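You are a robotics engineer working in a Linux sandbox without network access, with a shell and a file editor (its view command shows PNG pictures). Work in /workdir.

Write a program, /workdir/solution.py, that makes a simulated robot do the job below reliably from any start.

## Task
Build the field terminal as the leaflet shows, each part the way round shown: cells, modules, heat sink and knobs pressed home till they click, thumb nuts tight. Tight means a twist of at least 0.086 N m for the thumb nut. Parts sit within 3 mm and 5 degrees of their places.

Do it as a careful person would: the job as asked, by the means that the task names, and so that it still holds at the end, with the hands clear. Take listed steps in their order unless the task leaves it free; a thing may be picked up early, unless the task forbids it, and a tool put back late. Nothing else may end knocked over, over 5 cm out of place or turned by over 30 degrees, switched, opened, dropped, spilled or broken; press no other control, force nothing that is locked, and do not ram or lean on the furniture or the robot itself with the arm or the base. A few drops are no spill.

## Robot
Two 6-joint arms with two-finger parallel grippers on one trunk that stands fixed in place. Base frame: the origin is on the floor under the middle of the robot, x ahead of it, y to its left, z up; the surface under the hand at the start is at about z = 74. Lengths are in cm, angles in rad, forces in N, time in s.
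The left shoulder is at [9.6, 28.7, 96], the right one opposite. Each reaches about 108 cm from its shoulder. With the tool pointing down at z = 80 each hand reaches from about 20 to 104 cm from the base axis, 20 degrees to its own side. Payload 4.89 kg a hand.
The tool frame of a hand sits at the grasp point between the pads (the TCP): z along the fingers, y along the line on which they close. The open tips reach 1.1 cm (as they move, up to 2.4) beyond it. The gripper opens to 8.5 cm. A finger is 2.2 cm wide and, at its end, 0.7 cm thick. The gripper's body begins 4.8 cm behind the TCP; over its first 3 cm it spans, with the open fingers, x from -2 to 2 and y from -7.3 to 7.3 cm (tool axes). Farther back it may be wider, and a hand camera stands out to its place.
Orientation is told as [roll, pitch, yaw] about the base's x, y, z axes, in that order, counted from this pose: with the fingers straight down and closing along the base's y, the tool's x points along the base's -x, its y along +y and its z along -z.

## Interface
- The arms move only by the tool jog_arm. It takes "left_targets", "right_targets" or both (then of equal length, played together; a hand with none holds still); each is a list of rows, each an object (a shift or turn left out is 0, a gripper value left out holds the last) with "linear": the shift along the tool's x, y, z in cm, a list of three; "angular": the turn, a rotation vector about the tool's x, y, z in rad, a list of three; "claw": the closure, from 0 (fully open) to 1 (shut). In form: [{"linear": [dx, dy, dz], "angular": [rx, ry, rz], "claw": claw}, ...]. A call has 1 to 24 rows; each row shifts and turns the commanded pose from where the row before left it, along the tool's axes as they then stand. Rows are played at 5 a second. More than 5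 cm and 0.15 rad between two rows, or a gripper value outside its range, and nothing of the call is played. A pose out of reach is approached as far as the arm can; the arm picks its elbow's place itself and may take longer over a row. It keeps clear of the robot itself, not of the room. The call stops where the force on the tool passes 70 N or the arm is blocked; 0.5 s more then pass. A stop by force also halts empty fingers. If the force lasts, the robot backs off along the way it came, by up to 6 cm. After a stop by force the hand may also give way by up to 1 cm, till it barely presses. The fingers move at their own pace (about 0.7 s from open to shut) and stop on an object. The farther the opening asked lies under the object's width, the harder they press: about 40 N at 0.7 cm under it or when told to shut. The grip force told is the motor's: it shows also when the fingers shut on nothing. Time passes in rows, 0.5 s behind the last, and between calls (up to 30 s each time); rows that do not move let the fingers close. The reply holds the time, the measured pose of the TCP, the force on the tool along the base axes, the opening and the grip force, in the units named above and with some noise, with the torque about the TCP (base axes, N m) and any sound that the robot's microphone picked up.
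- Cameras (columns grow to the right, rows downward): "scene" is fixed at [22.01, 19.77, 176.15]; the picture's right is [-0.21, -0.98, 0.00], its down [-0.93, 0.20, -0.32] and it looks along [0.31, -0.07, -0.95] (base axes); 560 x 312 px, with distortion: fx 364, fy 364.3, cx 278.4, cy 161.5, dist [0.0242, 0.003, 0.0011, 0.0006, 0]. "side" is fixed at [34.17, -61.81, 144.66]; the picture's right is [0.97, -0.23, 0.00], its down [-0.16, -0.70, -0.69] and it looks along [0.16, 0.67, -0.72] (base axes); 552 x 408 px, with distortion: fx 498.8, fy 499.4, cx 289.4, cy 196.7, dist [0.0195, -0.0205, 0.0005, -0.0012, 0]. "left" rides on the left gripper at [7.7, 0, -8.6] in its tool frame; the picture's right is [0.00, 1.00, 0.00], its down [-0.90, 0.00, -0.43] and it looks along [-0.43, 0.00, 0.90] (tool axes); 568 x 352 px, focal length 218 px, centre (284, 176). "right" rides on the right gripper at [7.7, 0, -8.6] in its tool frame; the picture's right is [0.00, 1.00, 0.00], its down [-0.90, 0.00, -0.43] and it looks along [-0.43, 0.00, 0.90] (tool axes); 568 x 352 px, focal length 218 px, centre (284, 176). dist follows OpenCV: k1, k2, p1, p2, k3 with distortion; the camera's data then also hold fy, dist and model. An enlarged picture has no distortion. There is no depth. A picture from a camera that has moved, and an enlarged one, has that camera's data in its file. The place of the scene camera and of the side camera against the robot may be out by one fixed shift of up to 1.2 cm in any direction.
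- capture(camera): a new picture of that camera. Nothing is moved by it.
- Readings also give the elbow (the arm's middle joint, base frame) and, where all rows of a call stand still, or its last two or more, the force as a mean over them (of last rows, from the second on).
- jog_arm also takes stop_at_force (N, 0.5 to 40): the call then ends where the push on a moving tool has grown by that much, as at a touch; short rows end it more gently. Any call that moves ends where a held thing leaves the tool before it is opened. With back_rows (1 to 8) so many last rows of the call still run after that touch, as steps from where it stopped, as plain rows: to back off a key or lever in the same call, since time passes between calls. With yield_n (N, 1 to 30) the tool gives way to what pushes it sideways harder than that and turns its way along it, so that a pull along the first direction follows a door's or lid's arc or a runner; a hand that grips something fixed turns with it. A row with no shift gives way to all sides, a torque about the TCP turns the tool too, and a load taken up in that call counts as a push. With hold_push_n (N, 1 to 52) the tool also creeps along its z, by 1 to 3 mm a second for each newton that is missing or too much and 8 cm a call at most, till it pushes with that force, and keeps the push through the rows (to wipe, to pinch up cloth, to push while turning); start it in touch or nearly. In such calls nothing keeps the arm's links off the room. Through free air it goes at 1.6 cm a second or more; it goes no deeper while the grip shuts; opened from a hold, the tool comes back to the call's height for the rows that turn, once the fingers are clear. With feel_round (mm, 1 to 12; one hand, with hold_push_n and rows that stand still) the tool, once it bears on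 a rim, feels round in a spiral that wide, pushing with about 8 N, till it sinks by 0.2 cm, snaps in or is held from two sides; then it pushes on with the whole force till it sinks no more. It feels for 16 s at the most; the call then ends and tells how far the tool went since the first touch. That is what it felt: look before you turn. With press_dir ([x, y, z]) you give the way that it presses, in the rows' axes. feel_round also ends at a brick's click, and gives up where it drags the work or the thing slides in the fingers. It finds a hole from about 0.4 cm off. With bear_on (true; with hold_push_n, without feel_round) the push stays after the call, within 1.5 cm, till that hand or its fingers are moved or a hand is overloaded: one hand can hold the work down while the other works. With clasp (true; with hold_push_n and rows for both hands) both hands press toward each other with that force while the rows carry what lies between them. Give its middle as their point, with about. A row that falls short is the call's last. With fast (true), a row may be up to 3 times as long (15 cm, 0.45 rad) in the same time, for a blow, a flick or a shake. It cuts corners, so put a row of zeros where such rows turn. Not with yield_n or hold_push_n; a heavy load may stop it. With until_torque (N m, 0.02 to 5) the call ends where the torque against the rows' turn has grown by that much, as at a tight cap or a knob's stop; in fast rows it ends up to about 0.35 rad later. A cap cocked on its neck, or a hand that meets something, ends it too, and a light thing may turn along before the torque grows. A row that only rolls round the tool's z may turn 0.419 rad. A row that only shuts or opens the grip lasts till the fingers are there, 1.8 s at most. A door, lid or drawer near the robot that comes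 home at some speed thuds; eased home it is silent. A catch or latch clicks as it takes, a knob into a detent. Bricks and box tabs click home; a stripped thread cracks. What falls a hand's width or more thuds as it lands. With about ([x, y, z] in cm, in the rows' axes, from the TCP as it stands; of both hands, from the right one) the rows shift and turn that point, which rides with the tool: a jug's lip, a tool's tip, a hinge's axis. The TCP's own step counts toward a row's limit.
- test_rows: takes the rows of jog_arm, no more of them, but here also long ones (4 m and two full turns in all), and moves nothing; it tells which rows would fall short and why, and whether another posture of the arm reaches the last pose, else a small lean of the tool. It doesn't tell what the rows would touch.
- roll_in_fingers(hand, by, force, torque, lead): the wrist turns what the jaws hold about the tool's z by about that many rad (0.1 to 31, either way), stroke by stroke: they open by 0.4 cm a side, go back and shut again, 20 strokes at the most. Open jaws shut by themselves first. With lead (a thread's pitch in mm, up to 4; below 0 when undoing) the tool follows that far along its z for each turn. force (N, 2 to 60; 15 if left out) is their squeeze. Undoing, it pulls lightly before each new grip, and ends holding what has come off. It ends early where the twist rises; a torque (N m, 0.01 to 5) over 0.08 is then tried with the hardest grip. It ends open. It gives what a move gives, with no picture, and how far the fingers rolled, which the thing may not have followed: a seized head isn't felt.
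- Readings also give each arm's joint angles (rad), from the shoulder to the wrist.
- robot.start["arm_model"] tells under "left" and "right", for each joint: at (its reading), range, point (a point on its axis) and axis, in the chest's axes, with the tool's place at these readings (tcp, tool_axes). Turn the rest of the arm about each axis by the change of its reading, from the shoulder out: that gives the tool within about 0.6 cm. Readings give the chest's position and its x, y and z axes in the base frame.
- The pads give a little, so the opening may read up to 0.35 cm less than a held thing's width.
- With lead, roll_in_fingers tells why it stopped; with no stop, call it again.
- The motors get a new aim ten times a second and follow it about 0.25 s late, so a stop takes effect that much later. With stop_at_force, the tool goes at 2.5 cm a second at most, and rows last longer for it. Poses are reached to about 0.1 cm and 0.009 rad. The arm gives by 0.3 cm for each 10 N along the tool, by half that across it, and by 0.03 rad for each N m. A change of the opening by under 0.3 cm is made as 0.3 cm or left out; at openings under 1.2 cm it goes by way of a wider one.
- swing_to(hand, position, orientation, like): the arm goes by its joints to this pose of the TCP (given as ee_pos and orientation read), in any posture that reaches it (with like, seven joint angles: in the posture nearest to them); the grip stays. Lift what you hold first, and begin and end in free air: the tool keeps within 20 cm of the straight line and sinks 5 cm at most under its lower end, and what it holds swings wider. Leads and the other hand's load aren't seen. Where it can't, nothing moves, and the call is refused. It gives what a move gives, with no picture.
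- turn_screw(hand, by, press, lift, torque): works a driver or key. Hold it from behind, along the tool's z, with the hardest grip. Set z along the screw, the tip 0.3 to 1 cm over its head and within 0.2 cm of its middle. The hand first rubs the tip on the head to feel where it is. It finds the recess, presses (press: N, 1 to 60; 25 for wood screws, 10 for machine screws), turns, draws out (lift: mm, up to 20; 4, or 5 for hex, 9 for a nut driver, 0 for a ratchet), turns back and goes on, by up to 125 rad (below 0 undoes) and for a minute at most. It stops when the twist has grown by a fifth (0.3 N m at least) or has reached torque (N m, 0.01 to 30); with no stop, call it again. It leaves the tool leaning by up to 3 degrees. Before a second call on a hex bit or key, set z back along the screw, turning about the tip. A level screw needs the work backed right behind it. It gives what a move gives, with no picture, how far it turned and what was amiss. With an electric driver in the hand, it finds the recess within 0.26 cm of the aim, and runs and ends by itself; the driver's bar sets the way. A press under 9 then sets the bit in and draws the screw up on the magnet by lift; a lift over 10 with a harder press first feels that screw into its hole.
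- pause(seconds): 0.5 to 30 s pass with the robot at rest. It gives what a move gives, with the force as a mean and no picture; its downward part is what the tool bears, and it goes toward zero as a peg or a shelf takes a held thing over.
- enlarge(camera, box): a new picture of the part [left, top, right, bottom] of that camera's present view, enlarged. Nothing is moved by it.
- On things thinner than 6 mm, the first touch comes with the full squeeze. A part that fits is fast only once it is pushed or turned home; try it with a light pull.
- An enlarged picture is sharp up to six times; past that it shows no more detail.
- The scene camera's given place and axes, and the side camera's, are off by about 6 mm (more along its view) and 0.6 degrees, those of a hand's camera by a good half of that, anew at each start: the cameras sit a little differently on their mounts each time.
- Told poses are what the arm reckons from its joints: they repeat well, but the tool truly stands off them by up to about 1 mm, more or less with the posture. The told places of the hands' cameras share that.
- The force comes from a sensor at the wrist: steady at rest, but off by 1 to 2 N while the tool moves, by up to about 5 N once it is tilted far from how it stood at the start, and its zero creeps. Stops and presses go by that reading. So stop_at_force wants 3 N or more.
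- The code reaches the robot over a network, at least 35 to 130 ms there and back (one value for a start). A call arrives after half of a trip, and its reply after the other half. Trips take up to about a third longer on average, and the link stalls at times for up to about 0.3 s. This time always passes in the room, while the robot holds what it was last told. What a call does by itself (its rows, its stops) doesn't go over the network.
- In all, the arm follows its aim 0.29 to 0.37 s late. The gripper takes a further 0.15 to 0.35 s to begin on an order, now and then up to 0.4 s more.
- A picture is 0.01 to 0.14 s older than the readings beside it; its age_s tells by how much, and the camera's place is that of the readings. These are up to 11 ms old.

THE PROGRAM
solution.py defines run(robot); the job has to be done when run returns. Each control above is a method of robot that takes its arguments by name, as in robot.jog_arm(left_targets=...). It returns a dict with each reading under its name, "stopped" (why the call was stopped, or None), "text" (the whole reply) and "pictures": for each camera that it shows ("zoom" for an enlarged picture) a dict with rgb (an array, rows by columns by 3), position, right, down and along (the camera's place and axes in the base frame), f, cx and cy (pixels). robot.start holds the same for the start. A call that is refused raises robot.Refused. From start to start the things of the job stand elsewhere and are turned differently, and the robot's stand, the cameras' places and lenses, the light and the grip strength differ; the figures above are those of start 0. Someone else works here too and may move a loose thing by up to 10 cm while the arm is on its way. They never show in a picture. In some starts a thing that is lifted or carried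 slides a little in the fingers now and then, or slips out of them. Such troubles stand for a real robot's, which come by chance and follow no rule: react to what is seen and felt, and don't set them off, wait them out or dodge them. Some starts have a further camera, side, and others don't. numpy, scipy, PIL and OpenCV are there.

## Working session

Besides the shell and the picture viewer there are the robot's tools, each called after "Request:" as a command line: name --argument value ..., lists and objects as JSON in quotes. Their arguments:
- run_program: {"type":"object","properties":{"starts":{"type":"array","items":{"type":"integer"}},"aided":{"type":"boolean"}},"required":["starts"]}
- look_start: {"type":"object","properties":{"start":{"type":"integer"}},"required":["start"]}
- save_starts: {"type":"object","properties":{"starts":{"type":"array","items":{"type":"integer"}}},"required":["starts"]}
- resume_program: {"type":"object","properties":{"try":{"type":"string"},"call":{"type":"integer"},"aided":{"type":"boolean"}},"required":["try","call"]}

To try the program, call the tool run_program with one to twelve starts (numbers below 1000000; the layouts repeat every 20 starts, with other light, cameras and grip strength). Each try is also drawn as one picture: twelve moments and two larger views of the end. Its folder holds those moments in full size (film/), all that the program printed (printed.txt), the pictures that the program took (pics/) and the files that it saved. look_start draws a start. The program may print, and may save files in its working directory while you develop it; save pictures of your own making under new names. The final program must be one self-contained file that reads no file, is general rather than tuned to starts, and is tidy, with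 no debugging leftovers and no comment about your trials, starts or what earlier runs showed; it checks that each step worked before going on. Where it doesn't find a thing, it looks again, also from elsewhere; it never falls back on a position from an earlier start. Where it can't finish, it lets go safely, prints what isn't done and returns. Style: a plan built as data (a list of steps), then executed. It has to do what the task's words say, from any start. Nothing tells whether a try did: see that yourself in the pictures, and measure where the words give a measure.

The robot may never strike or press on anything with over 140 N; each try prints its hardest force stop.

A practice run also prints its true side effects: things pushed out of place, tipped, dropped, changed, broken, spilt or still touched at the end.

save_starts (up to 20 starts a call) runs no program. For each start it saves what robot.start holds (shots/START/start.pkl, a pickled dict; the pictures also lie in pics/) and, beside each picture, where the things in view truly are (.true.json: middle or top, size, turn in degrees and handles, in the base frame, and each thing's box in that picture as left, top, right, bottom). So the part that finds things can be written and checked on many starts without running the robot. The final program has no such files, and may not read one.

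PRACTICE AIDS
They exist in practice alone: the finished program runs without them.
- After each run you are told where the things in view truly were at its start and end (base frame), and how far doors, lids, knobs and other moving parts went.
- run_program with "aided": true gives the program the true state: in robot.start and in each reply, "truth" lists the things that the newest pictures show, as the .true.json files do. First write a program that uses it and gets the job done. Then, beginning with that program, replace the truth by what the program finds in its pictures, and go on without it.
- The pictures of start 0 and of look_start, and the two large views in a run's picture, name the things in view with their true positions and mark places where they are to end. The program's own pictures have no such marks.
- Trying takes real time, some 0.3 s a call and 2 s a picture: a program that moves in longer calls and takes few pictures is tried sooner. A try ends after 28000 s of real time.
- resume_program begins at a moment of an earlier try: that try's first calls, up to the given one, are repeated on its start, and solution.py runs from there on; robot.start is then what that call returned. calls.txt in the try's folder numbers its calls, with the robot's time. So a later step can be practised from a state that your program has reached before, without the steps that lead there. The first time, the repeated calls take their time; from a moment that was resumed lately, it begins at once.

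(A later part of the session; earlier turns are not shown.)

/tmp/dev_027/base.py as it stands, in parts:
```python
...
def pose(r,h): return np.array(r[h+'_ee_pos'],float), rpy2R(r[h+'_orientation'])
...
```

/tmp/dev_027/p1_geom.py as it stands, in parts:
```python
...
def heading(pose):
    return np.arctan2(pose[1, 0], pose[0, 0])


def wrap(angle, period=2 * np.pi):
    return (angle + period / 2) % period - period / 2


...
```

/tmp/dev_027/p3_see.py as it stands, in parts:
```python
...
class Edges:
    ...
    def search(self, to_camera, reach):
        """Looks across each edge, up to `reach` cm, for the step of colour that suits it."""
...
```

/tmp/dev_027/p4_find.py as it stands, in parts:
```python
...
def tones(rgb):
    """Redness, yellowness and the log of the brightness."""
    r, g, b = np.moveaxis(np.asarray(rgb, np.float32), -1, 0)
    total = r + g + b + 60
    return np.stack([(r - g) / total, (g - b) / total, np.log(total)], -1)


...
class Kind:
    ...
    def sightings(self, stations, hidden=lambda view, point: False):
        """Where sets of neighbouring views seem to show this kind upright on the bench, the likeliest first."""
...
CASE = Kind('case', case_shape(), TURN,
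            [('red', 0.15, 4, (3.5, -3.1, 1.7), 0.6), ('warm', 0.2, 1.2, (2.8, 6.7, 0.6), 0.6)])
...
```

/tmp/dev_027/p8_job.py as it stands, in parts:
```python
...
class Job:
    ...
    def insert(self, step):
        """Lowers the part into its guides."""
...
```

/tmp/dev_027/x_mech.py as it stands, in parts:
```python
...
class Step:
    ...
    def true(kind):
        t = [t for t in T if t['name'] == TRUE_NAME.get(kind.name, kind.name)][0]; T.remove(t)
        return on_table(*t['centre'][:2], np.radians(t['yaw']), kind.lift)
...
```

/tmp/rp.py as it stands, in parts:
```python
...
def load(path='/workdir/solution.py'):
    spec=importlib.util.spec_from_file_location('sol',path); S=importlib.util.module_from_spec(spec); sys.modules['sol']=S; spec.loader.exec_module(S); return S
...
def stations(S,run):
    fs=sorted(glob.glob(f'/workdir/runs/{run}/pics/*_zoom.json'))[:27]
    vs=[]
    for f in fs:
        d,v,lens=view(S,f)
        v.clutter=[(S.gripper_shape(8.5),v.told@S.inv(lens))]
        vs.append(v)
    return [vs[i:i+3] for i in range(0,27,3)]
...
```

View /tmp/a.jpg

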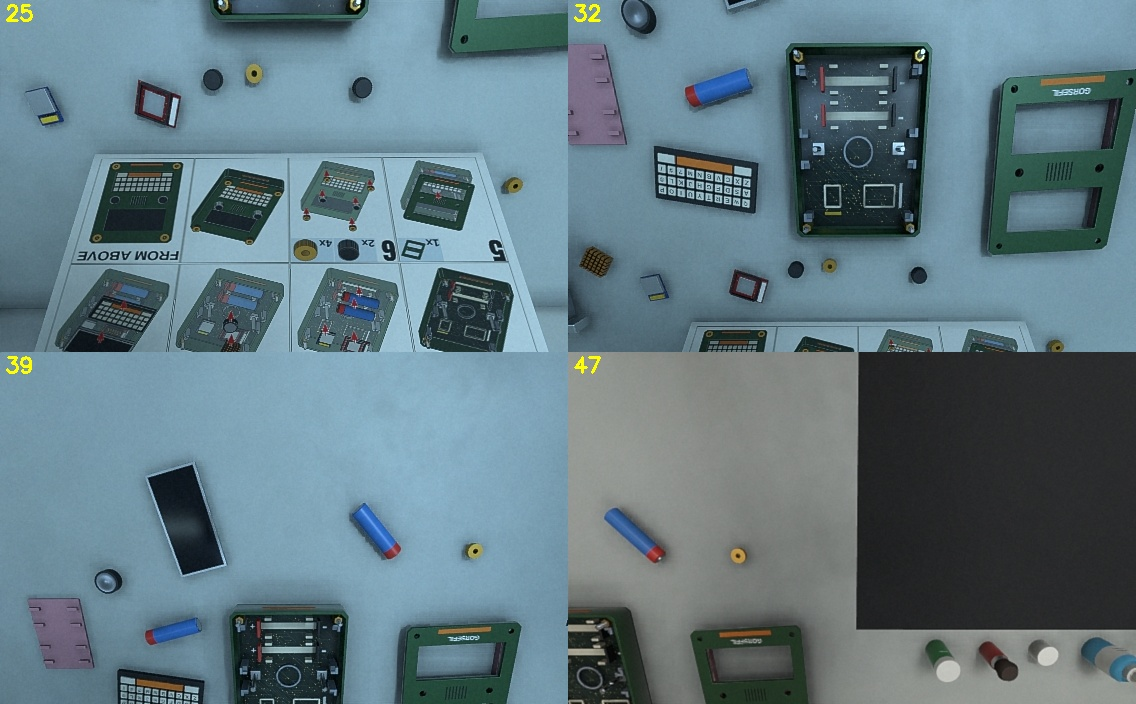

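```bash
cd /workdir && ls runs | wc -l && ls shots | head -50 | tr '\n' ' '; echo; for r in runs/*; do n=$(ls $r/pics 2>/dev/null | grep -c zoom.json); echo -n "$(basename $r):$n "; done | tr ' ' '\n' | awk -F: '$2>=27{print $1}' | tr '\n' ' '; ls shots/0 shots/0/pics; python3 -c "
import json
d=json.load(open('shots/0/pics/000_scene.true.json')); print(str(d)[:900])"; df -h /workdir | tail -1
```

```text
148
0 1 10 11 12 13 14 15 16 17 18 19 2 3 4 5 6 7 8 9 
003_start0 004_start0 009_start0 010_start6 014_start0 014_start1 014_start12 014_start14 014_start15 014_start17 014_start3 014_start8 015_start15 015_start2 015_start6 015_start8 016_start15 016_start2 016_start3 016_start6 017_start2 017_start4 017_start6 017_start7 017_start8 017_start9 018_start20 018_start21 018_start23 018_start24 018_start25 018_start27 018_start29 018_start30 018_start31 018_start32 018_start33 018_start34 019_start36 019_start39 019_start41 019_start42 019_start46 019_start48 019_start55 019_start57 019_start58 019_start63 020_start55 020_start60 020_start62 020_start63 020_start64 020_start65 020_start66 020_start67 020_start69 020_start70 021_start71 021_start72 021_start73 021_start74 021_start75 021_start76 021_start77 021_start78 021_start79 021_start81 022_start73 022_start75 022_start81 023_start63 023_start73 023_start75 023_start79 023_start80 023_start81 023_start82 023_start83 023_start84 023_start85 023_start86 023_start87 024_start88 024_start89 024_start90 024_start91 024_start92 024_start93 024_start94 024_start95 024_start96 024_start97 024_start98 024_start99 025_start100 025_start101 025_start102 025_start103 025_start104 025_start105 025_start106 025_start107 025_start108 025_start109 025_start110 025_start111 026_start80 026_start84 026_start86 026_start87 026_start91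 026_start93 027_start112 027_start113 027_start114 027_start115 027_start116 027_start117 027_start118 027_start119 027_start120 027_start121 027_start122 027_start123 shots/0:
pics
start.pkl

shots/0/pics:
000_left.json
000_left.png
000_left.true.json
000_right.json
000_right.png
000_right.true.json
000_scene.json
000_scene.png
000_scene.true.json
000_side.json
000_side.png
000_side.true.json
{'time_s': 0.0, 'things': [{'name': 'terminal case', 'centre': [58.5, 5.5, 76.6], 'size': [13.1, 17.5, 5.1], 'yaw': -90.0, 'tilt': 0, 'foot_top_z': [74.0, 79.1], 'box': [273, 110, 330, 176]}, {'name': 'round speaker', 'centre': [46.9, -14.9, 74.6], 'size': [2.6, 2.6, 1.3], 'yaw': -105.0, 'tilt': 0, 'foot_top_z': [74.0, 75.3], 'box': [374, 162, 384, 172]}, {'name': 'keyboard unit', 'centre': [61.6, -11.0, 74.5], 'size': [10.8, 5.4, 1.1], 'yaw': -99.0, 'tilt': 0, 'foot_top_z': [74.0, 75.1], 'box': [333, 115, 371, 134]}, {'name': 'display unit', 'centre': [40.6, -5.3, 74.4], 'size': [10.8, 5.4, 0.8], 'yaw': -166.0, 'tilt': 0, 'foot_top_z': [74.0, 74.8], 'box': [334, 174, 371, 216]}, {'name': 'face plate', 'centre': [60.7, 26.3, 75.5], 'size': [13.1, 17.5, 0.7], 'yaw': -87.0, 'tilt': 0, 'foot_top_z': [75.2, 75.9], 'box': [202, 118, 259, 183]}, {'name': 'battery cell', 'centre': [52.9, -8.2, 
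/dev/vda        252G   14G   68G  17% /
```

```bash
cd /workdir && cat /tmp/ed.py; cat dev/final.py; cat dev/build.sh; grep -n "note(" dev/p[1-8]*.py | wc -l; grep -n "def prepare" -A75 dev/p8_job.py
```

```text
def sub(f,a,b,n=1):
    s=open(f).read(); assert s.count(a)>=1,(f,a); open(f,'w').write(s.replace(a,b) if n==0 else s.replace(a,b,n))
def between(f,a,b,new):
    s=open(f).read(); i=s.index(a); j=s.index(b,i); open(f,'w').write(s[:i]+new+s[j:])
P={n:f'/workdir/dev/p{n}_{m}.py' for n,m in ((1,'geom'),(2,'models'),(3,'see'),(5,'hand'),(6,'plan'),(7,'bench'),(8,'job'))}; P[4]='/workdir/dev/p4_find.py'; P['r']='/workdir/dev/p4_room.py'
import glob,re,ast
parts=[open(f).read().strip('\n') for f in sorted(glob.glob('/workdir/dev/p[1-8]_*.py'))]
s=open('/workdir/dev/p0_head.py').read()+'\n\n\n'.join(parts)+'\n'
s=s.replace("note('TROUBLE', str(trouble))","print(f'Fitting the {step.name}: {trouble}.')")
s=''.join(l for l in s.splitlines(True) if not re.search(r'\bnote(_stock)?\(',l))

ast.parse(s); open('/workdir/solution.py','w').write(s)
for i,l in enumerate(s.splitlines(),1):
    if len(l)>120: print(i,len(l),l.strip()[:70])
print(len(s.splitlines()),'lines')
#!/bin/bash
# usage: build.sh file... : joins the parts into solution.py
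cd /workdir; : > solution.py
for f in "$@"; do cat $f >> solution.py; printf '\n\n' >> solution.py; done
python3 -c "import ast;ast.parse(open('solution.py').read())"
29
65:    def prepare(self):
66-        bench = self.bench
67-        self.left.move(self.left.rest)
68-        for _ in range(2):
69-            stations, bench.records = self.photograph()
70-            for sighting in CASE.sightings(stations)[:2]:
71-                bench.case = sighting.pose
72-                if self.calibrate(self.left) and self.calibrate(self.right):
73-                    bench.take_stock(stations)
74-                    note_stock(self.bench)
75-                    return
76-        raise Stuck('the case is not to be seen')
77-
78-    def record(self, case=None):
79-        return Record(self.hand, self.hand.aim, self.hand.look_at_box(*OVERVIEW), case)
80-
81-    def photograph(self):
82-        """Three neighbouring views of each part of the bench, and a record of the first."""
83-        stations = []
84-        for x, y in STATIONS:
85-            self.use(self.left if y > 20 else self.right)
86-            stations.append([])
87-            for dx, dy in ((0, 0), (-4, 2), (-2, -3.4)):
88-                self.hover(x, y, dx, dy)
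89-                stations[-1].append(self.record())
90-        return [[record.view for record in records] for records in stations], [records[0] for records in stations]
91-
92-    def record_case(self):
93-        """Pictures the case as it is now, so that anything that falls into it will stand out."""
94-        bench = self.bench
95-        self.go(camera_at(*bench.case[:2, 3], TABLE + 30, 0, 0.06))
96-        bench.records = [record for record in bench.records if record.case is None] + [self.record(bench.case)]
97-
98-    def calibrate(self, hand):
99-        """Finds how the hand's camera sits on its mount, from views all round the case."""
100-        bench = self.bench
101-        self.use(hand)
102-        for _ in range(2):
103-            views = []
104-            middle = bench.case[:3, 3] + (0, 0, 2)
105-            for yaw, pitch in ((-2.36, 0), (-0.79, 0), (-0.79, -0.45), (0.79, -0.45), (0.79, 0), (2.36, 0)):
106-                yaw, slant = yaw + hand.wrist_middle(middle), 0.15 - pitch
107-                sight = np.array([np.cos(yaw) * np.sin(slant), np.sin(yaw) * np.sin(slant), -np.cos(slant)])
108-                self.go(camera_at(*(middle - 23 * sight), yaw, pitch))
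109-                views.append(hand.look(CASE.corners(bench.case, 0.5), 0))
110-            x = start = np.r_[np.zeros(6), bench.case[:2, 3], heading(bench.case)]
111-            spread = np.array([0.5] * 3 + [0.01] * 3 + [2, 2, 0.2])
112-            for reaches in ((1.2, 0.8, 0.5), (0.3, 0.2, 0.1, 0.06)):
113-                groups = [Edges(view, CASE.solids, on_table(*x[6:]), 0.3) for view in views]
114-                x, share = solve(groups, lambda x, view: inv(view.told @ twist(x[:6])) @ on_table(*x[6:]),
115-                                 x, start, spread, reaches)
116-                hand.mount[:] = twist(x[:6])
117-            note('calibrated', hand.side, x, share)
118-            if share > 0.72:
119-                bench.case = on_table(*x[6:])
120-                return True
121-            hand.mount[:] = np.eye(4)
122-            self.search_case()
123-        return False
124-
125-    def search_case(self):
126-        """Looks for the case round the place where it stood."""
127-        bench, look = self.bench, Look(self.bench.built, TURN, 0.2)
128-        self.hover(*bench.case[:2, 3], -6, 0)
129-        view = self.case_view(12)
130-        place = look.search([view], spread_places(bench.case[:2, 3], 11, look.step, look.yaws[::2]))[1]
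131-        note('searched case', place)
132-        bench.case = on_table(*place)
133-
134-    def case_view(self, pad=0.0):
135-        hand = self.hand
136-        view = hand.look(apply(self.bench.case, CASE.look.bounds + np.sign(CASE.look.bounds) * (pad, pad, 0)), 0)
137-        if hand.load:
138-            view.clutter.append((hand.load.kind.solids, hand.part()))
139-        return view
140-
```

```bash
cd /workdir && cat > /tmp/c1.py <<'E'
import sys,os,glob,json,numpy as np,cv2,pickle
sys.path.insert(0,'/tmp'); import rp
cv2.setNumThreads(1)
S=rp.load()
def truth(start):
    T={}
    for f in glob.glob(f'/workdir/shots/{start%20}/pics/*.true.json'):
        for t in json.load(open(f))['things']: T[(t['name'],tuple(t['centre']))]=t
    return list(T.values())
runs=[os.path.basename(r) for r in sorted(glob.glob('/workdir/runs/0[12]*')) if int(os.path.basename(r)[:3])>=18]
if __name__=='__main__':
  k=int(sys.argv[1])
  marks={'red':('red', 0.15, 4, (3.5, -3.1, 1.7), 0.6),'warm':('warm', 0.2, 1.2, (2.8, 6.7, 0.6), 0.6),
       'dark':('dark',150,330,(0,0,1.5),1.2),'any':('any',200,380,(0,0,2),1.2)}
  for run in runs[k::2]:
    st=rp.stations(S,run); c=[t for t in truth(int(run.split('start')[1])) if t['name']=='terminal case'][0]
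    line=run
    for n,m in marks.items():
        S.CASE.marks=[m]
        try: ss=S.CASE.sightings(st)
        except Exception as e: ss=[]
        ok=[s.score for s in ss if np.hypot(*(s.pose[:2,3]-c['centre'][:2]))<1.5 and abs(S.wrap(S.heading(s.pose)-np.radians(c['yaw'])))<0.15]
        bad=[s.score for s in ss if s.score not in ok]
        line+=f' | {n} {max(ok,default=0):.2f} {max(bad,default=0):.2f}'
    print(line,flush=True)
E
export OMP_NUM_THREADS=1 OPENBLAS_NUM_THREADS=1; (timeout 560 python3 /tmp/c1.py 0 > /tmp/c1_0.txt 2>&1 &) ; timeout 560 python3 /tmp/c1.py 1 > /tmp/c1_1.txt 2>&1; sleep 5; sort /tmp/c1_0.txt /tmp/c1_1.txt | cut -c5- 
```

```text
start20 | red 0.81 0.49 | warm 0.00 0.50 | dark 0.81 0.42 | any 0.81 0.43
start21 | red 0.74 0.48 | warm 0.00 0.47 | dark 0.74 0.44 | any 0.00 0.42
start23 | red 0.81 0.46 | warm 0.00 0.49 | dark 0.80 0.41 | any 0.81 0.44
start24 | red 0.81 0.49 | warm 0.81 0.46 | dark 0.81 0.41 | any 0.00 0.44
start25 | red 0.81 0.43 | warm 0.63 0.46 | dark 0.81 0.00 | any 0.80 0.42
start27 | red 0.77 0.46 | warm 0.50 0.45 | dark 0.77 0.35 | any 0.00 0.42
start29 | red 0.76 0.45 | warm 0.56 0.45 | dark 0.76 0.34 | any 0.00 0.42
start30 | red 0.77 0.44 | warm 0.56 0.45 | dark 0.77 0.43 | any 0.77 0.43
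start31 | red 0.76 0.48 | warm 0.76 0.48 | dark 0.76 0.43 | any 0.58 0.41
start32 | red 0.73 0.46 | warm 0.57 0.45 | dark 0.58 0.41 | any 0.72 0.44
start33 | red 0.66 0.44 | warm 0.00 0.50 | dark 0.66 0.45 | any 0.00 0.45
start34 | red 0.78 0.46 | warm 0.52 0.46 | dark 0.78 0.42 | any 0.69 0.44
start36 | red 0.80 0.43 | warm 0.58 0.46 | dark 0.80 0.00 | any 0.00 0.45
start39 | red 0.77 0.48 | warm 0.00 0.45 | dark 0.77 0.00 | any 0.77 0.41
start41 | red 0.77 0.47 | warm 0.65 0.47 | dark 0.78 0.44 | any 0.00 0.41
start42 | red 0.78 0.43 | warm 0.00 0.48 | dark 0.79 0.36 | any 0.00 0.48
start46 | red 0.80 0.50 | warm 0.00 0.46 | dark 0.80 0.40 | any 0.00 0.46
start48 | red 0.75 0.44 | warm 0.57 0.47 | dark 0.75 0.42 | any 0.75 0.42
start55 | red 0.72 0.52 | warm 0.00 0.45 | dark 0.71 0.43 | any 0.71 0.42
start57 | red 0.80 0.49 | warm 0.68 0.47 | dark 0.81 0.00 | any 0.00 0.45
start58 | red 0.71 0.46 | warm 0.72 0.48 | dark 0.71 0.42 | any 0.71 0.41
start63 | red 0.82 0.46 | warm 0.00 0.47 | dark 0.81 0.41 | any 0.82 0.43
start55 | red 0.71 0.52 | warm 0.00 0.46 | dark 0.71 0.43 | any 0.71 0.42
start60 | red 0.78 0.45 | warm 0.00 0.50 | dark 0.77 0.40 | any 0.78 0.44
start62 | red 0.80 0.43 | warm 0.00 0.49 | dark 0.79 0.35 | any 0.00 0.48
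start63 | red 0.82 0.42 | warm 0.00 0.48 | dark 0.82 0.41 | any 0.81 0.43
start64 | red 0.76 0.48 | warm 0.76 0.46 | dark 0.75 0.41 | any 0.71 0.43
start65 | red 0.80 0.43 | warm 0.62 0.46 | dark 0.80 0.00 | any 0.79 0.42
start66 | red 0.72 0.46 | warm 0.00 0.53 | dark 0.71 0.41 | any 0.00 0.46
start67 | red 0.78 0.47 | warm 0.52 0.46 | dark 0.79 0.37 | any 0.00 0.43
start69 | red 0.76 0.44 | warm 0.57 0.46 | dark 0.77 0.36 | any 0.00 0.44
start70 | red 0.77 0.44 | warm 0.56 0.45 | dark 0.76 0.42 | any 0.72 0.41
start71 | red 0.75 0.50 | warm 0.75 0.47 | dark 0.75 0.42 | any 0.60 0.41
start72 | red 0.76 0.46 | warm 0.00 0.50 | dark 0.77 0.41 | any 0.76 0.44
start73 | red 0.78 0.45 | warm 0.00 0.46 | dark 0.78 0.43 | any 0.00 0.47
start74 | red 0.74 0.48 | warm 0.53 0.47 | dark 0.73 0.42 | any 0.65 0.44
start75 | red 0.71 0.50 | warm 0.00 0.45 | dark 0.71 0.43 | any 0.68 0.41
start76 | red 0.81 0.44 | warm 0.58 0.46 | dark 0.82 0.00 | any 0.00 0.48
start77 | red 0.81 0.48 | warm 0.66 0.45 | dark 0.80 0.00 | any 0.80 0.43
start78 | red 0.70 0.47 | warm 0.68 0.49 | dark 0.70 0.43 | any 0.68 0.40
start79 | red 0.80 0.46 | warm 0.00 0.46 | dark 0.80 0.00 | any 0.80 0.47
start81 | red 0.77 0.47 | warm 0.64 0.47 | dark 0.77 0.44 | any 0.00 0.40
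start73 | red 0.77 0.45 | warm 0.00 0.46 | dark 0.77 0.43 | any 0.00 0.47
start75 | red 0.71 0.50 | warm 0.00 0.47 | dark 0.70 0.43 | any 0.68 0.41
start81 | red 0.77 0.46 | warm 0.64 0.47 | dark 0.77 0.44 | any 0.00 0.40
start63 | red 0.81 0.45 | warm 0.00 0.47 | dark 0.82 0.42 | any 0.80 0.43
start73 | red 0.77 0.46 | warm 0.00 0.46 | dark 0.78 0.44 | any 0.00 0.46
start75 | red 0.70 0.50 | warm 0.00 0.50 | dark 0.70 0.43 | any 0.67 0.40
start79 | red 0.79 0.46 | warm 0.00 0.47 | dark 0.80 0.00 | any 0.79 0.41
start80 | red 0.77 0.46 | warm 0.77 0.49 | dark 0.76 0.42 | any 0.77 0.43
start81 | red 0.78 0.46 | warm 0.64 0.47 | dark 0.77 0.45 | any 0.00 0.40
start82 | red 0.79 0.43 | warm 0.00 0.49 | dark 0.80 0.43 | any 0.00 0.49
start83 | red 0.79 0.46 | warm 0.00 0.49 | dark 0.79 0.40 | any 0.80 0.43
start84 | red 0.73 0.47 | warm 0.78 0.46 | dark 0.78 0.41 | any 0.73 0.44
start85 | red 0.79 0.43 | warm 0.00 0.48 | dark 0.78 0.00 | any 0.78 0.42
start86 | red 0.78 0.45 | warm 0.00 0.50 | dark 0.78 0.41 | any 0.00 0.46
start87 | red 0.79 0.46 | warm 0.50 0.46 | dark 0.79 0.35 | any 0.00 0.43
start88 | red 0.78 0.43 | warm 0.73 0.46 | dark 0.78 0.42 | any 0.78 0.44
start89 | red 0.78 0.43 | warm 0.57 0.46 | dark 0.79 0.43 | any 0.00 0.42
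start90 | red 0.77 0.43 | warm 0.45 0.44 | dark 0.77 0.42 | any 0.71 0.42
start91 | red 0.75 0.49 | warm 0.75 0.47 | dark 0.74 0.43 | any 0.61 0.41
start92 | red 0.76 0.47 | warm 0.00 0.52 | dark 0.76 0.38 | any 0.76 0.44
start93 | red 0.77 0.45 | warm 0.46 0.45 | dark 0.77 0.44 | any 0.00 0.46
start94 | red 0.75 0.47 | warm 0.52 0.48 | dark 0.75 0.41 | any 0.66 0.43
start95 | red 0.72 0.51 | warm 0.56 0.49 | dark 0.72 0.44 | any 0.71 0.41
start96 | red 0.80 0.44 | warm 0.00 0.44 | dark 0.80 0.00 | any 0.00 0.48
start97 | red 0.78 0.50 | warm 0.66 0.46 | dark 0.77 0.00 | any 0.78 0.44
start98 | red 0.67 0.49 | warm 0.63 0.48 | dark 0.67 0.40 | any 0.00 0.62
start99 | red 0.77 0.48 | warm 0.00 0.46 | dark 0.75 0.00 | any 0.76 0.48
start100 | red 0.79 0.47 | warm 0.00 0.48 | dark 0.80 0.42 | any 0.80 0.44
start101 | red 0.80 0.49 | warm 0.66 0.47 | dark 0.80 0.44 | any 0.00 0.43
start102 | red 0.80 0.43 | warm 0.00 0.43 | dark 0.79 0.00 | any 0.00 0.48
start103 | red 0.76 0.47 | warm 0.00 0.49 | dark 0.76 0.41 | any 0.76 0.43
start104 | red 0.72 0.47 | warm 0.00 0.47 | dark 0.78 0.41 | any 0.72 0.43
start105 | red 0.79 0.43 | warm 0.60 0.46 | dark 0.78 0.00 | any 0.79 0.42
start106 | red 0.82 0.48 | warm 0.82 0.46 | dark 0.81 0.41 | any 0.00 0.45
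start107 | red 0.80 0.46 | warm 0.52 0.44 | dark 0.80 0.35 | any 0.00 0.43
start108 | red 0.76 0.43 | warm 0.56 0.45 | dark 0.77 0.43 | any 0.77 0.41
start109 | red 0.79 0.45 | warm 0.57 0.46 | dark 0.80 0.36 | any 0.00 0.43
start110 | red 0.77 0.44 | warm 0.56 0.44 | dark 0.76 0.42 | any 0.71 0.42
start111 | red 0.76 0.48 | warm 0.75 0.46 | dark 0.74 0.43 | any 0.62 0.41
start80 | red 0.77 0.46 | warm 0.76 0.49 | dark 0.77 0.40 | any 0.78 0.43
start84 | red 0.73 0.47 | warm 0.78 0.46 | dark 0.78 0.43 | any 0.00 0.44
start86 | red 0.78 0.45 | warm 0.00 0.51 | dark 0.78 0.40 | any 0.00 0.46
start87 | red 0.79 0.46 | warm 0.51 0.47 | dark 0.79 0.35 | any 0.00 0.43
start91 | red 0.74 0.49 | warm 0.74 0.50 | dark 0.74 0.43 | any 0.61 0.41
start93 | red 0.77 0.45 | warm 0.00 0.47 | dark 0.77 0.43 | any 0.00 0.47
start112 | red 0.74 0.47 | warm 0.00 0.54 | dark 0.74 0.39 | any 0.74 0.43
start113 | red 0.79 0.45 | warm 0.00 0.47 | dark 0.79 0.44 | any 0.00 0.46
start114 | red 0.77 0.49 | warm 0.52 0.45 | dark 0.77 0.43 | any 0.68 0.44
start115 | red 0.70 0.51 | warm 0.00 0.46 | dark 0.71 0.44 | any 0.69 0.42
start116 | red 0.76 0.43 | warm 0.57 0.43 | dark 0.75 0.00 | any 0.00 0.47
start117 | red 0.77 0.48 | warm 0.00 0.48 | dark 0.76 0.00 | any 0.00 0.49
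start118 | red 0.73 0.47 | warm 0.73 0.48 | dark 0.73 0.42 | any 0.72 0.42
start119 | red 0.80 0.47 | warm 0.67 0.47 | dark 0.80 0.00 | any 0.81 0.42
start120 | red 0.00 0.47 | warm 0.00 0.47 | dark 0.00 0.43 | any 0.00 0.43
start121 | red 0.78 0.47 | warm 0.00 0.47 | dark 0.78 0.42 | any 0.00 0.41
start122 | red 0.80 0.42 | warm 0.55 0.49 | dark 0.79 0.35 | any 0.00 0.49
start123 | red 0.81 0.45 | warm 0.00 0.49 | dark 0.80 0.41 | any 0.81 0.43
```

```bash
cd /workdir && cat > /tmp/c2.py <<'E'
import sys; sys.path.insert(0,'/tmp')
from c1 import *
def info(v):
    image = cv2.GaussianBlur(v.rgb.astype(np.float32), (0, 0), 0.8)
    raw = S.tones(image)
    smooth = np.abs(raw[..., 2] - cv2.blur(raw[..., 2], (9, 9))) < 0.015
    plain = smooth & (np.abs(raw[..., :2]).max(-1) < 0.06)
    n=plain.sum()
    if plain.sum() < 500: plain = np.ones_like(plain)
    plain &= raw[..., 2] > np.percentile(raw[..., 2][plain], 90) - 0.35
    return n,np.median(image[plain],axis=0).round(),np.median(raw[smooth],axis=0).round(3)
st=rp.stations(S,'027_start120')
for s in st: print(info(s[0]))
ext=[]
for run in runs:
    st=rp.stations(S,run)
    for i in (4,7):
        n,m,t=info(st[i][0]); ext.append((round(float(np.abs(t[:2]).max()),3),run,i,int(n),m.tolist(),[round(float(x),3) for x in t]))
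for e in sorted(ext)[::-1][:14]: print(e)
a=np.array([e[5] for e in ext]); print(a.mean(0),a.std(0),a.min(0),a.max(0))
E
timeout 500 python3 /tmp/c2.py
```

```text
(np.int64(577), array([125., 119., 145.], dtype=float32), array([-0.07 , -0.035,  6.219], dtype=float32))
(np.int64(2076), array([127., 120., 145.], dtype=float32), array([-0.07 , -0.036,  6.188], dtype=float32))
(np.int64(10080), array([102., 126., 137.], dtype=float32), array([-0.069, -0.033,  6.07 ], dtype=float32))
(np.int64(3426), array([144., 178., 195.], dtype=float32), array([-0.07 , -0.033,  6.248], dtype=float32))
(np.int64(2194), array([120., 110., 135.], dtype=float32), array([-0.07 , -0.034,  6.164], dtype=float32))
(np.int64(1628), array([107.,  98., 120.], dtype=float32), array([-0.07 , -0.035,  6.241], dtype=float32))
(np.int64(161481), array([133., 137., 134.], dtype=float32), array([-0.008,  0.007,  6.041], dtype=float32))
(np.int64(141111), array([127., 131., 126.], dtype=float32), array([-0.008,  0.01 ,  6.053], dtype=float32))
(np.int64(143134), array([118., 121., 116.], dtype=float32), array([-0.008,  0.013,  5.994], dtype=float32))
(0.07, '027_start120', 4, 2194, [120.0, 110.0, 135.0], [-0.07, -0.034, 6.164])
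(0.04, '026_start87', 7, 123055, [164.0, 153.0, 133.0], [0.02, 0.04, 6.2])
(0.04, '024_start90', 7, 152712, [200.0, 176.0, 157.0], [0.04, 0.032, 6.299])
(0.04, '023_start87', 7, 123074, [164.0, 154.0, 133.0], [0.02, 0.04, 6.2])
(0.038, '023_start83', 4, 122241, [142.0, 132.0, 114.0], [0.023, 0.038, 6.086])
(0.037, '020_start60', 4, 109385, [141.0, 140.0, 123.0], [0.002, 0.037, 6.123])
(0.034, '019_start48', 7, 126874, [146.0, 144.0, 127.0], [0.002, 0.034, 6.103])
(0.034, '018_start31', 7, 140743, [215.0, 207.0, 184.0], [0.011, 0.034, 6.439])
(0.033, '025_start111', 7, 139712, [165.0, 161.0, 143.0], [0.008, 0.033, 6.194])
(0.033, '023_start83', 7, 143492, [150.0, 140.0, 123.0], [0.022, 0.033, 6.119])
(0.033, '020_start65', 4, 137093, [195.0, 189.0, 169.0], [0.009, 0.033, 6.412])
(0.033, '019_start48', 4, 146460, [144.0, 140.0, 124.0], [0.009, 0.033, 6.132])
(0.031, '025_start106', 4, 126763, [161.0, 153.0, 138.0], [0.016, 0.031, 6.217])
(0.031, '020_start65', 7, 148837, [169.0, 170.0, 152.0], [-0.002, 0.031, 6.256])
[1.58080808e-03 1.76212121e-02 6.18258081e+00] [0.01040061 0.00989812 0.11344683] [-0.07  -0.034  5.875] [0.04  0.04  6.534]
```

Request:
save_starts --starts '[1000,1001,1002,1003,1004,1005,1006,1007,1008,1009,1010,1011,1012,1013,1014,1015,1016,1017,1018,1019]'

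```text
shots/1000: start.pkl, pics/000_scene.true.json, pics/000_right.true.json, pics/000_left.true.json, pics/000_side.true.json
shots/1001: start.pkl, pics/000_scene.true.json, pics/000_right.true.json, pics/000_left.true.json, pics/000_side.true.json
shots/1002: start.pkl, pics/000_scene.true.json, pics/000_right.true.json, pics/000_left.true.json, pics/000_side.true.json
shots/1003: start.pkl, pics/000_scene.true.json, pics/000_right.true.json, pics/000_left.true.json, pics/000_side.true.json
shots/1004: start.pkl, pics/000_scene.true.json, pics/000_right.true.json, pics/000_left.true.json, pics/000_side.true.json
shots/1005: start.pkl, pics/000_scene.true.json, pics/000_right.true.json, pics/000_left.true.json, pics/000_side.true.json
shots/1006: start.pkl, pics/000_scene.true.json, pics/000_right.true.json, pics/000_left.true.json, pics/000_side.true.json
shots/1007: start.pkl, pics/000_scene.true.json, pics/000_right.true.json, pics/000_left.true.json, pics/000_side.true.json
shots/1008: start.pkl, pics/000_scene.true.json, pics/000_right.true.json, pics/000_left.true.json, pics/000_side.true.json
shots/1009: start.pkl, pics/000_scene.true.json, pics/000_right.true.json, pics/000_left.true.json, pics/000_side.true.json
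shots/1010: start.pkl, pics/000_scene.true.json, pics/000_right.true.json, pics/000_left.true.json, pics/000_side.true.json
shots/1011: start.pkl, pics/000_scene.true.json, pics/000_right.true.json, pics/000_left.true.json, pics/000_side.true.json
shots/1012: start.pkl, pics/000_scene.true.json, pics/000_right.true.json, pics/000_left.true.json, pics/000_side.true.json
shots/1013: start.pkl, pics/000_scene.true.json, pics/000_right.true.json, pics/000_left.true.json, pics/000_side.true.json
shots/1014: start.pkl, pics/000_scene.true.json, pics/000_right.true.json, pics/000_left.true.json, pics/000_side.true.json
shots/1015: start.pkl, pics/000_scene.true.json, pics/000_right.true.json, pics/000_left.true.json, pics/000_side.true.json
shots/1016: start.pkl, pics/000_scene.true.json, pics/000_right.true.json, pics/000_left.true.json, pics/000_side.true.json
shots/1017: start.pkl, pics/000_scene.true.json, pics/000_right.true.json, pics/000_left.true.json, pics/000_side.true.json
shots/1018: start.pkl, pics/000_scene.true.json, pics/000_right.true.json, pics/000_left.true.json, pics/000_side.true.json
shots/1019: start.pkl, pics/000_scene.true.json, pics/000_right.true.json, pics/000_left.true.json, pics/000_side.true.json
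```

```bash
cd /workdir && cat > /tmp/c3.py <<'E'
import sys,glob,cv2,numpy as np,re
def tones(rgb):
    r, g, b = np.moveaxis(np.asarray(rgb, np.float32), -1, 0)
    total = r + g + b + 60
    return np.stack([(r - g) / total, (g - b) / total, np.log(total)], -1)
rows={}
for f in glob.glob('/workdir/shots/*/pics/000_*.png')+glob.glob('/workdir/runs/*/pics/000_*.png'):
    start=int(re.search(r'(?:shots/|start)(\d+)/',f).group(1)); cam=f.split('_')[-1][:-4]
    if (start,cam) in rows: continue
    im=cv2.imread(f)[...,::-1].astype(np.float32); b=cv2.GaussianBlur(im,(0,0),1.5); t=tones(b)
    smooth=np.abs(t[...,2]-cv2.blur(t[...,2],(9,9)))<0.01
    smooth&=t[...,2]>np.percentile(t[...,2][smooth],90)-0.35
    g=im.mean(2); noise=np.median(np.abs(g-cv2.GaussianBlur(g,(0,0),2))[smooth])*1.48
    def grad(s): return np.percentile(np.hypot(*np.gradient(cv2.GaussianBlur(g,(0,0),s))),99)
    rows[start,cam]=(*np.median(t[smooth],0),noise,grad(0.5)/grad(2),(im>=254).any(2).mean())
names='red yellow light noise sharp clipped'.split()
for cams in (('left','right'),('scene','side')):
    ks=[k for k in rows if k[1] in cams]; a=np.array([rows[k] for k in ks]); print(cams,len(ks))
    for i,n in enumerate(names):
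        o=np.argsort(a[:,i]); f=lambda j:f'{ks[j][0]}{ks[j][1][0]}:{a[j,i]:.3f}'
        print(f' {n:8s}',' '.join(map(f,o[:5])),'| med %.3f |'%np.median(a[:,i]),' '.join(map(f,o[-5:])))
E
python3 /tmp/c3.py
```

```text
('left', 'right') 246
 red      120r:-0.070 1002r:-0.027 91r:-0.024 103l:-0.024 119r:-0.021 | med 0.003 | 83l:0.022 83r:0.023 1017l:0.031 90l:0.040 1015r:0.044
 yellow   120r:-0.035 119r:-0.010 103l:-0.005 118r:-0.005 7r:-0.005 | med 0.019 | 1010l:0.036 8r:0.038 1010r:0.038 87l:0.041 1015r:0.048
 light    7l:6.141 4l:6.145 10l:6.150 117r:6.161 71r:6.169 | med 6.373 | 6l:6.602 107r:6.626 109l:6.637 2l:6.652 76r:6.652
 noise    39r:0.654 1013r:0.676 25l:0.685 1017r:0.698 1004r:0.706 | med 1.236 | 107l:2.282 1005l:2.293 118r:2.309 78r:2.325 1002r:2.332
 sharp    88l:1.797 6r:1.799 21l:1.809 78l:1.813 96r:1.817 | med 2.411 | 17r:3.169 70r:3.178 58r:3.205 5r:3.212 34r:3.214
 clipped  8l:0.000 1008l:0.000 1005r:0.000 1008r:0.000 1002l:0.000 | med 0.001 | 115l:0.134 76r:0.154 107r:0.171 2l:0.178 90l:0.189
('scene', 'side') 246
 red      70s:-0.052 1005s:-0.022 85s:-0.022 57s:-0.022 84s:-0.020 | med 0.003 | 83s:0.030 1015s:0.035 91s:0.035 76s:0.037 1006s:0.037
 yellow   70s:-0.020 84s:-0.012 57s:-0.012 1000s:-0.012 120s:-0.003 | med 0.019 | 41s:0.036 82s:0.037 102s:0.037 1017s:0.039 1015s:0.041
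 light    39s:5.685 84s:6.078 15s:6.078 99s:6.145 46s:6.156 | med 6.361 | 31s:6.566 114s:6.569 107s:6.596 82s:6.606 98s:6.616
 noise    1012s:0.658 1009s:0.672 117s:0.683 75s:0.684 42s:0.707 | med 1.262 | 29s:2.290 64s:2.298 25s:2.310 1015s:2.331 85s:2.336
 sharp    84s:2.124 57s:2.142 16s:2.148 7s:2.157 90s:2.163 | med 2.537 | 12s:2.960 58s:3.033 81s:3.066 27s:3.078 104s:3.127
 clipped  1009s:0.000 1019s:0.000 1016s:0.000 17s:0.000 1002s:0.000 | med 0.001 | 73s:0.091 107s:0.099 82s:0.112 31s:0.142 114s:0.144
```

```bash
cd /workdir && python3 - <<'E'
import cv2,numpy as np,glob
fs=[glob.glob('runs/*_start39/pics/000_scene.png')[0],glob.glob('runs/*_start39/pics/000_side.png')[0],glob.glob('runs/*_start70/pics/000_scene.png')[0],glob.glob('runs/*_start70/pics/000_side.png')[0],'runs/027_start120/pics/000_right.png','shots/1015/pics/000_right.png',glob.glob('runs/*_start90/pics/000_left.png')[0],glob.glob('runs/*_start88/pics/000_left.png')[0],'shots/1002/pics/000_right.png']
ims=[cv2.resize(cv2.imread(f),(420,260)) for f in fs]
cv2.imwrite('/tmp/a.jpg',np.vstack([np.hstack(ims[i:i+3]) for i in (0,3,6)]))
E
```

```text
(no output)
```

View /tmp/a.jpg

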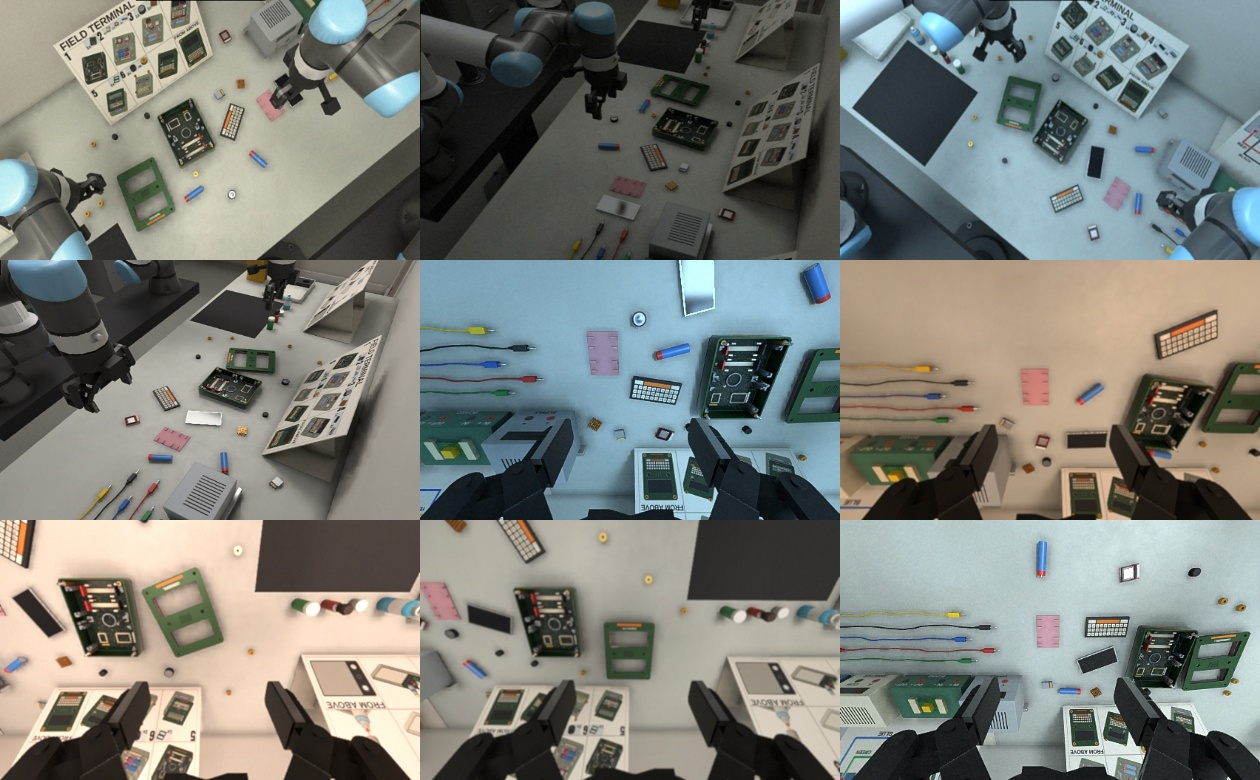

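Request:
save_starts --starts '[1020,1021,1022,1023,1024,1025,1026,1027,1028,1029,1030,1031,1032,1033,1034,1035,1036,1037,1038,1039]'

```text
shots/1020: start.pkl, pics/000_scene.true.json, pics/000_right.true.json, pics/000_left.true.json, pics/000_side.true.json
shots/1021: start.pkl, pics/000_scene.true.json, pics/000_right.true.json, pics/000_left.true.json, pics/000_side.true.json
shots/1022: start.pkl, pics/000_scene.true.json, pics/000_right.true.json, pics/000_left.true.json, pics/000_side.true.json
shots/1023: start.pkl, pics/000_scene.true.json, pics/000_right.true.json, pics/000_left.true.json, pics/000_side.true.json
shots/1024: start.pkl, pics/000_scene.true.json, pics/000_right.true.json, pics/000_left.true.json, pics/000_side.true.json
shots/1025: start.pkl, pics/000_scene.true.json, pics/000_right.true.json, pics/000_left.true.json, pics/000_side.true.json
shots/1026: start.pkl, pics/000_scene.true.json, pics/000_right.true.json, pics/000_left.true.json, pics/000_side.true.json
shots/1027: start.pkl, pics/000_scene.true.json, pics/000_right.true.json, pics/000_left.true.json, pics/000_side.true.json
shots/1028: start.pkl, pics/000_scene.true.json, pics/000_right.true.json, pics/000_left.true.json, pics/000_side.true.json
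shots/1029: start.pkl, pics/000_scene.true.json, pics/000_right.true.json, pics/000_left.true.json, pics/000_side.true.json
shots/1030: start.pkl, pics/000_scene.true.json, pics/000_right.true.json, pics/000_left.true.json, pics/000_side.true.json
shots/1031: start.pkl, pics/000_scene.true.json, pics/000_right.true.json, pics/000_left.true.json, pics/000_side.true.json
shots/1032: start.pkl, pics/000_scene.true.json, pics/000_right.true.json, pics/000_left.true.json, pics/000_side.true.json
shots/1033: start.pkl, pics/000_scene.true.json, pics/000_right.true.json, pics/000_left.true.json, pics/000_side.true.json
shots/1034: start.pkl, pics/000_scene.true.json, pics/000_right.true.json, pics/000_left.true.json, pics/000_side.true.json
shots/1035: start.pkl, pics/000_scene.true.json, pics/000_right.true.json, pics/000_left.true.json, pics/000_side.true.json
shots/1036: start.pkl, pics/000_scene.true.json, pics/000_right.true.json, pics/000_left.true.json, pics/000_side.true.json
shots/1037: start.pkl, pics/000_scene.true.json, pics/000_right.true.json, pics/000_left.true.json, pics/000_side.true.json
shots/1038: start.pkl, pics/000_scene.true.json, pics/000_right.true.json, pics/000_left.true.json, pics/000_side.true.json
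shots/1039: start.pkl, pics/000_scene.true.json, pics/000_right.true.json, pics/000_left.true.json, pics/000_side.true.json
```

```bash
cd /workdir && python3 /tmp/c3.py | head -7; python3 - <<'E'
import pickle,numpy as np
s=pickle.load(open('shots/0/start.pkl','rb'))
np.set_printoptions(precision=2,suppress=True)
for side in ('left','right'):
    m=s['arm_model'][side]; print(side,m.keys())
    for k in ('at','point','axis','tcp'): print(k,np.array(m[k]))
print(s['pictures'].keys(), s['pictures']['left']['rgb'].dtype)
E
grep -n "rgb\|View(" dev/p*.py dev/x_rec.py; cat dev/x_turn.py; grep -n "def clearance" -A18 dev/p7_bench.py
```

```text
('left', 'right') 286
 red      120r:-0.070 1033r:-0.034 1027r:-0.031 1002r:-0.027 91r:-0.024 | med 0.003 | 1036r:0.025 1028l:0.026 1017l:0.031 90l:0.040 1015r:0.044
 yellow   120r:-0.035 1029r:-0.010 119r:-0.010 1023r:-0.008 103l:-0.005 | med 0.019 | 1032l:0.038 8r:0.038 1010r:0.038 87l:0.041 1015r:0.048
 light    1023l:6.107 7l:6.141 4l:6.145 10l:6.150 117r:6.161 | med 6.372 | 6l:6.602 107r:6.626 109l:6.637 2l:6.652 76r:6.652
 noise    39r:0.654 1013r:0.676 25l:0.685 1037l:0.689 1017r:0.698 | med 1.250 | 1029l:2.291 1005l:2.293 118r:2.309 78r:2.325 1002r:2.332
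 sharp    1033l:1.763 1020l:1.790 88l:1.797 6r:1.799 21l:1.809 | med 2.407 | 17r:3.169 70r:3.178 58r:3.205 5r:3.212 34r:3.214
 clipped  70l:0.000 99r:0.000 99l:0.000 67l:0.000 115r:0.000 | med 0.001 | 115l:0.134 76r:0.154 107r:0.171 2l:0.178 90l:0.189
left dict_keys(['at', 'range', 'point', 'axis', 'slides', 'tcp', 'tool_axes'])
at [-0.26  0.27  0.    1.65  1.92  1.57 -0.26]
point [[ 6.   42.    0.  ]
 [ 9.57 28.67  0.  ]
 [ 9.57 28.67  0.  ]
 [17.23 44.28 40.93]
 [52.75 53.78 27.36]
 [56.03 41.51 27.36]
 [65.7  44.1  17.36]]
axis [[ 0.    0.   -1.  ]
 [-0.26  0.97  0.  ]
 [ 0.    0.    0.  ]
 [-0.26  0.97  0.  ]
 [ 0.26 -0.97  0.  ]
 [ 0.97  0.26  0.  ]
 [-0.    0.    1.  ]]
tcp [65.7  44.1   3.16]
right dict_keys(['at', 'range', 'point', 'axis', 'slides', 'tcp', 'tool_axes'])
at [0.22 0.4  0.   1.39 1.8  1.57 0.22]
point [[  6.   -42.     0.  ]
 [  2.99 -28.53   0.  ]
 [  2.99 -28.53   0.  ]
 [ 22.17 -37.67  39.07]
 [ 59.44 -29.35  30.23]
 [ 56.68 -16.95  30.23]
 [ 66.43 -14.78  20.22]]
axis [[ 0.    0.    1.  ]
 [-0.22  0.98  0.  ]
 [ 0.    0.    0.  ]
 [-0.22  0.98  0.  ]
 [ 0.22 -0.98  0.  ]
 [-0.98 -0.22  0.  ]
 [-0.   -0.   -1.  ]]
tcp [ 66.42 -14.78   6.02]
dict_keys(['scene', 'right', 'left', 'side']) uint8
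dev/p3_see.py:9:        self.rgb = picture['rgb']
dev/p3_see.py:11:        self.size = np.array(self.rgb.shape[1::-1])
dev/p3_see.py:42:            self.hidden = np.zeros(self.rgb.shape[:2], np.uint8)
dev/p3_see.py:53:            self.blurs[blur] = cv2.GaussianBlur(self.rgb.astype(np.float32), (0, 0), blur)
dev/p4_find.py:5:def tones(rgb):
dev/p4_find.py:7:    r, g, b = np.moveaxis(np.asarray(rgb, np.float32), -1, 0)
dev/p4_find.py:15:        image = cv2.GaussianBlur(view.rgb.astype(np.float32), (0, 0), 0.8)
dev/p4_room.py:9:    greys = [np.log(cv2.GaussianBlur(view.rgb.astype(np.float32), (0, 0), 1.0).mean(2) + 20) for view in views]
dev/p5_hand.py:146:            return View(self.call('capture', camera=self.side)['pictures'][self.side], self.mount, self.clutter())
dev/p5_hand.py:158:        return View(picture, self.mount, self.clutter())
dev/x_rec.py:10:            s = dict(r); s['pictures'] = {c: {**p, 'rgb': cv2.imencode('.png', p['rgb'])[1]} for c, p in r.get('pictures', {}).items()}
# practice only: turns four parts over on the bench before they are fitted, and skips the others
CAP = 900
_do = Job.do
def overturn(self, step):
    bench, kind = self.bench, step.kind
    self.record_case(); self.fetch(step); self.put_down()
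    spot, hand = bench.candidates(kind)[0], self.hand
    def poses(grip):
        tool = spot.pose @ grip.pose()
        return tool, tool_at(*spot.pose[:2, 3], TABLE + 4.5, heading(spot.pose) + grip.turn, 1.2)
    def merit(grip):
        a, b = poses(grip)
        return (hand.reaches(a) and hand.reaches(b) and min(hand.wrist_spare(a), hand.wrist_spare(b)) > 0.4) * 10 + min(bench.clearance([a, b], grip.width + 1.4, ignore=spot), 2) + 0.1 * abs(np.sin(heading(spot.pose) + grip.turn))
    grip = max((replace(g, lean=-0.85, fits=False) for g in GRIPS if g.kind is kind), key=merit)
    note('OVERTURN', merit(grip))
    if self.grasp(spot, grip, []):
        self.lift(); self.go(raised(poses(grip)[1], 5)); hand.move(poses(grip)[1], stride=1.5)
        pose, hand.load = hand.part(), None
        hand.fingers(grip.width + 2.5); bench.lose(kind, pose); note('DROPPED', pose[:3, 3], tilt(pose))
        hand.move(raised(hand.aim, 8))
def do(self, step):
    if step.kind not in (RADIO, PROCESSOR, SPEAKER, SINK):
        return
    try: overturn(self, step)
    except Trouble as t: note('OVERTURN FAILED', str(t))
    try: _do(self, step)
    except Stuck as e:
        note('GAVE UP', str(e)); self.withdraw()
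Job.do = do
90:    def clearance(self, poses, opening, load=None, ignore=None, case=None):
91-        """The least gap between the hand, at these poses, and the things on the bench.
92-        The case counts as a closed box unless its solids are given."""
93-        balls = hand_balls(opening)
94-        if load:
95-            balls = np.vstack([balls, np.c_[load.kind.corners(load.pose), np.zeros(8)]])
96-        points = np.array([apply(pose, balls[:, :3]) for pose in poses])
97-        gaps = [self.skyline.gap(points)]
98-        gaps += [box_gap(points, s.pose, s.kind.look.bounds) + 0.2 for s in self.loose() if s.sure and s is not ignore]
99-        if case:
100-            gaps.append(case.gap(apply(inv(self.case), points)))
101-        elif self.case is not None:
102-            gaps.append(box_gap(points, self.case, CASE.look.bounds * (1, 1, 1.1)) + 0.2)
103-        return float((np.min(gaps, axis=0) - balls[:, 3]).min())
104-
105-    def route(self, hand, goal):
106-        """The least gap on the way to the goal, and waypoints as low and as direct as the things in between allow."""
107-        start, routes = hand.aim, []
108-        ends = min(self.clearance([pose], hand.opening, hand.load) for pose in (start, goal))
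```

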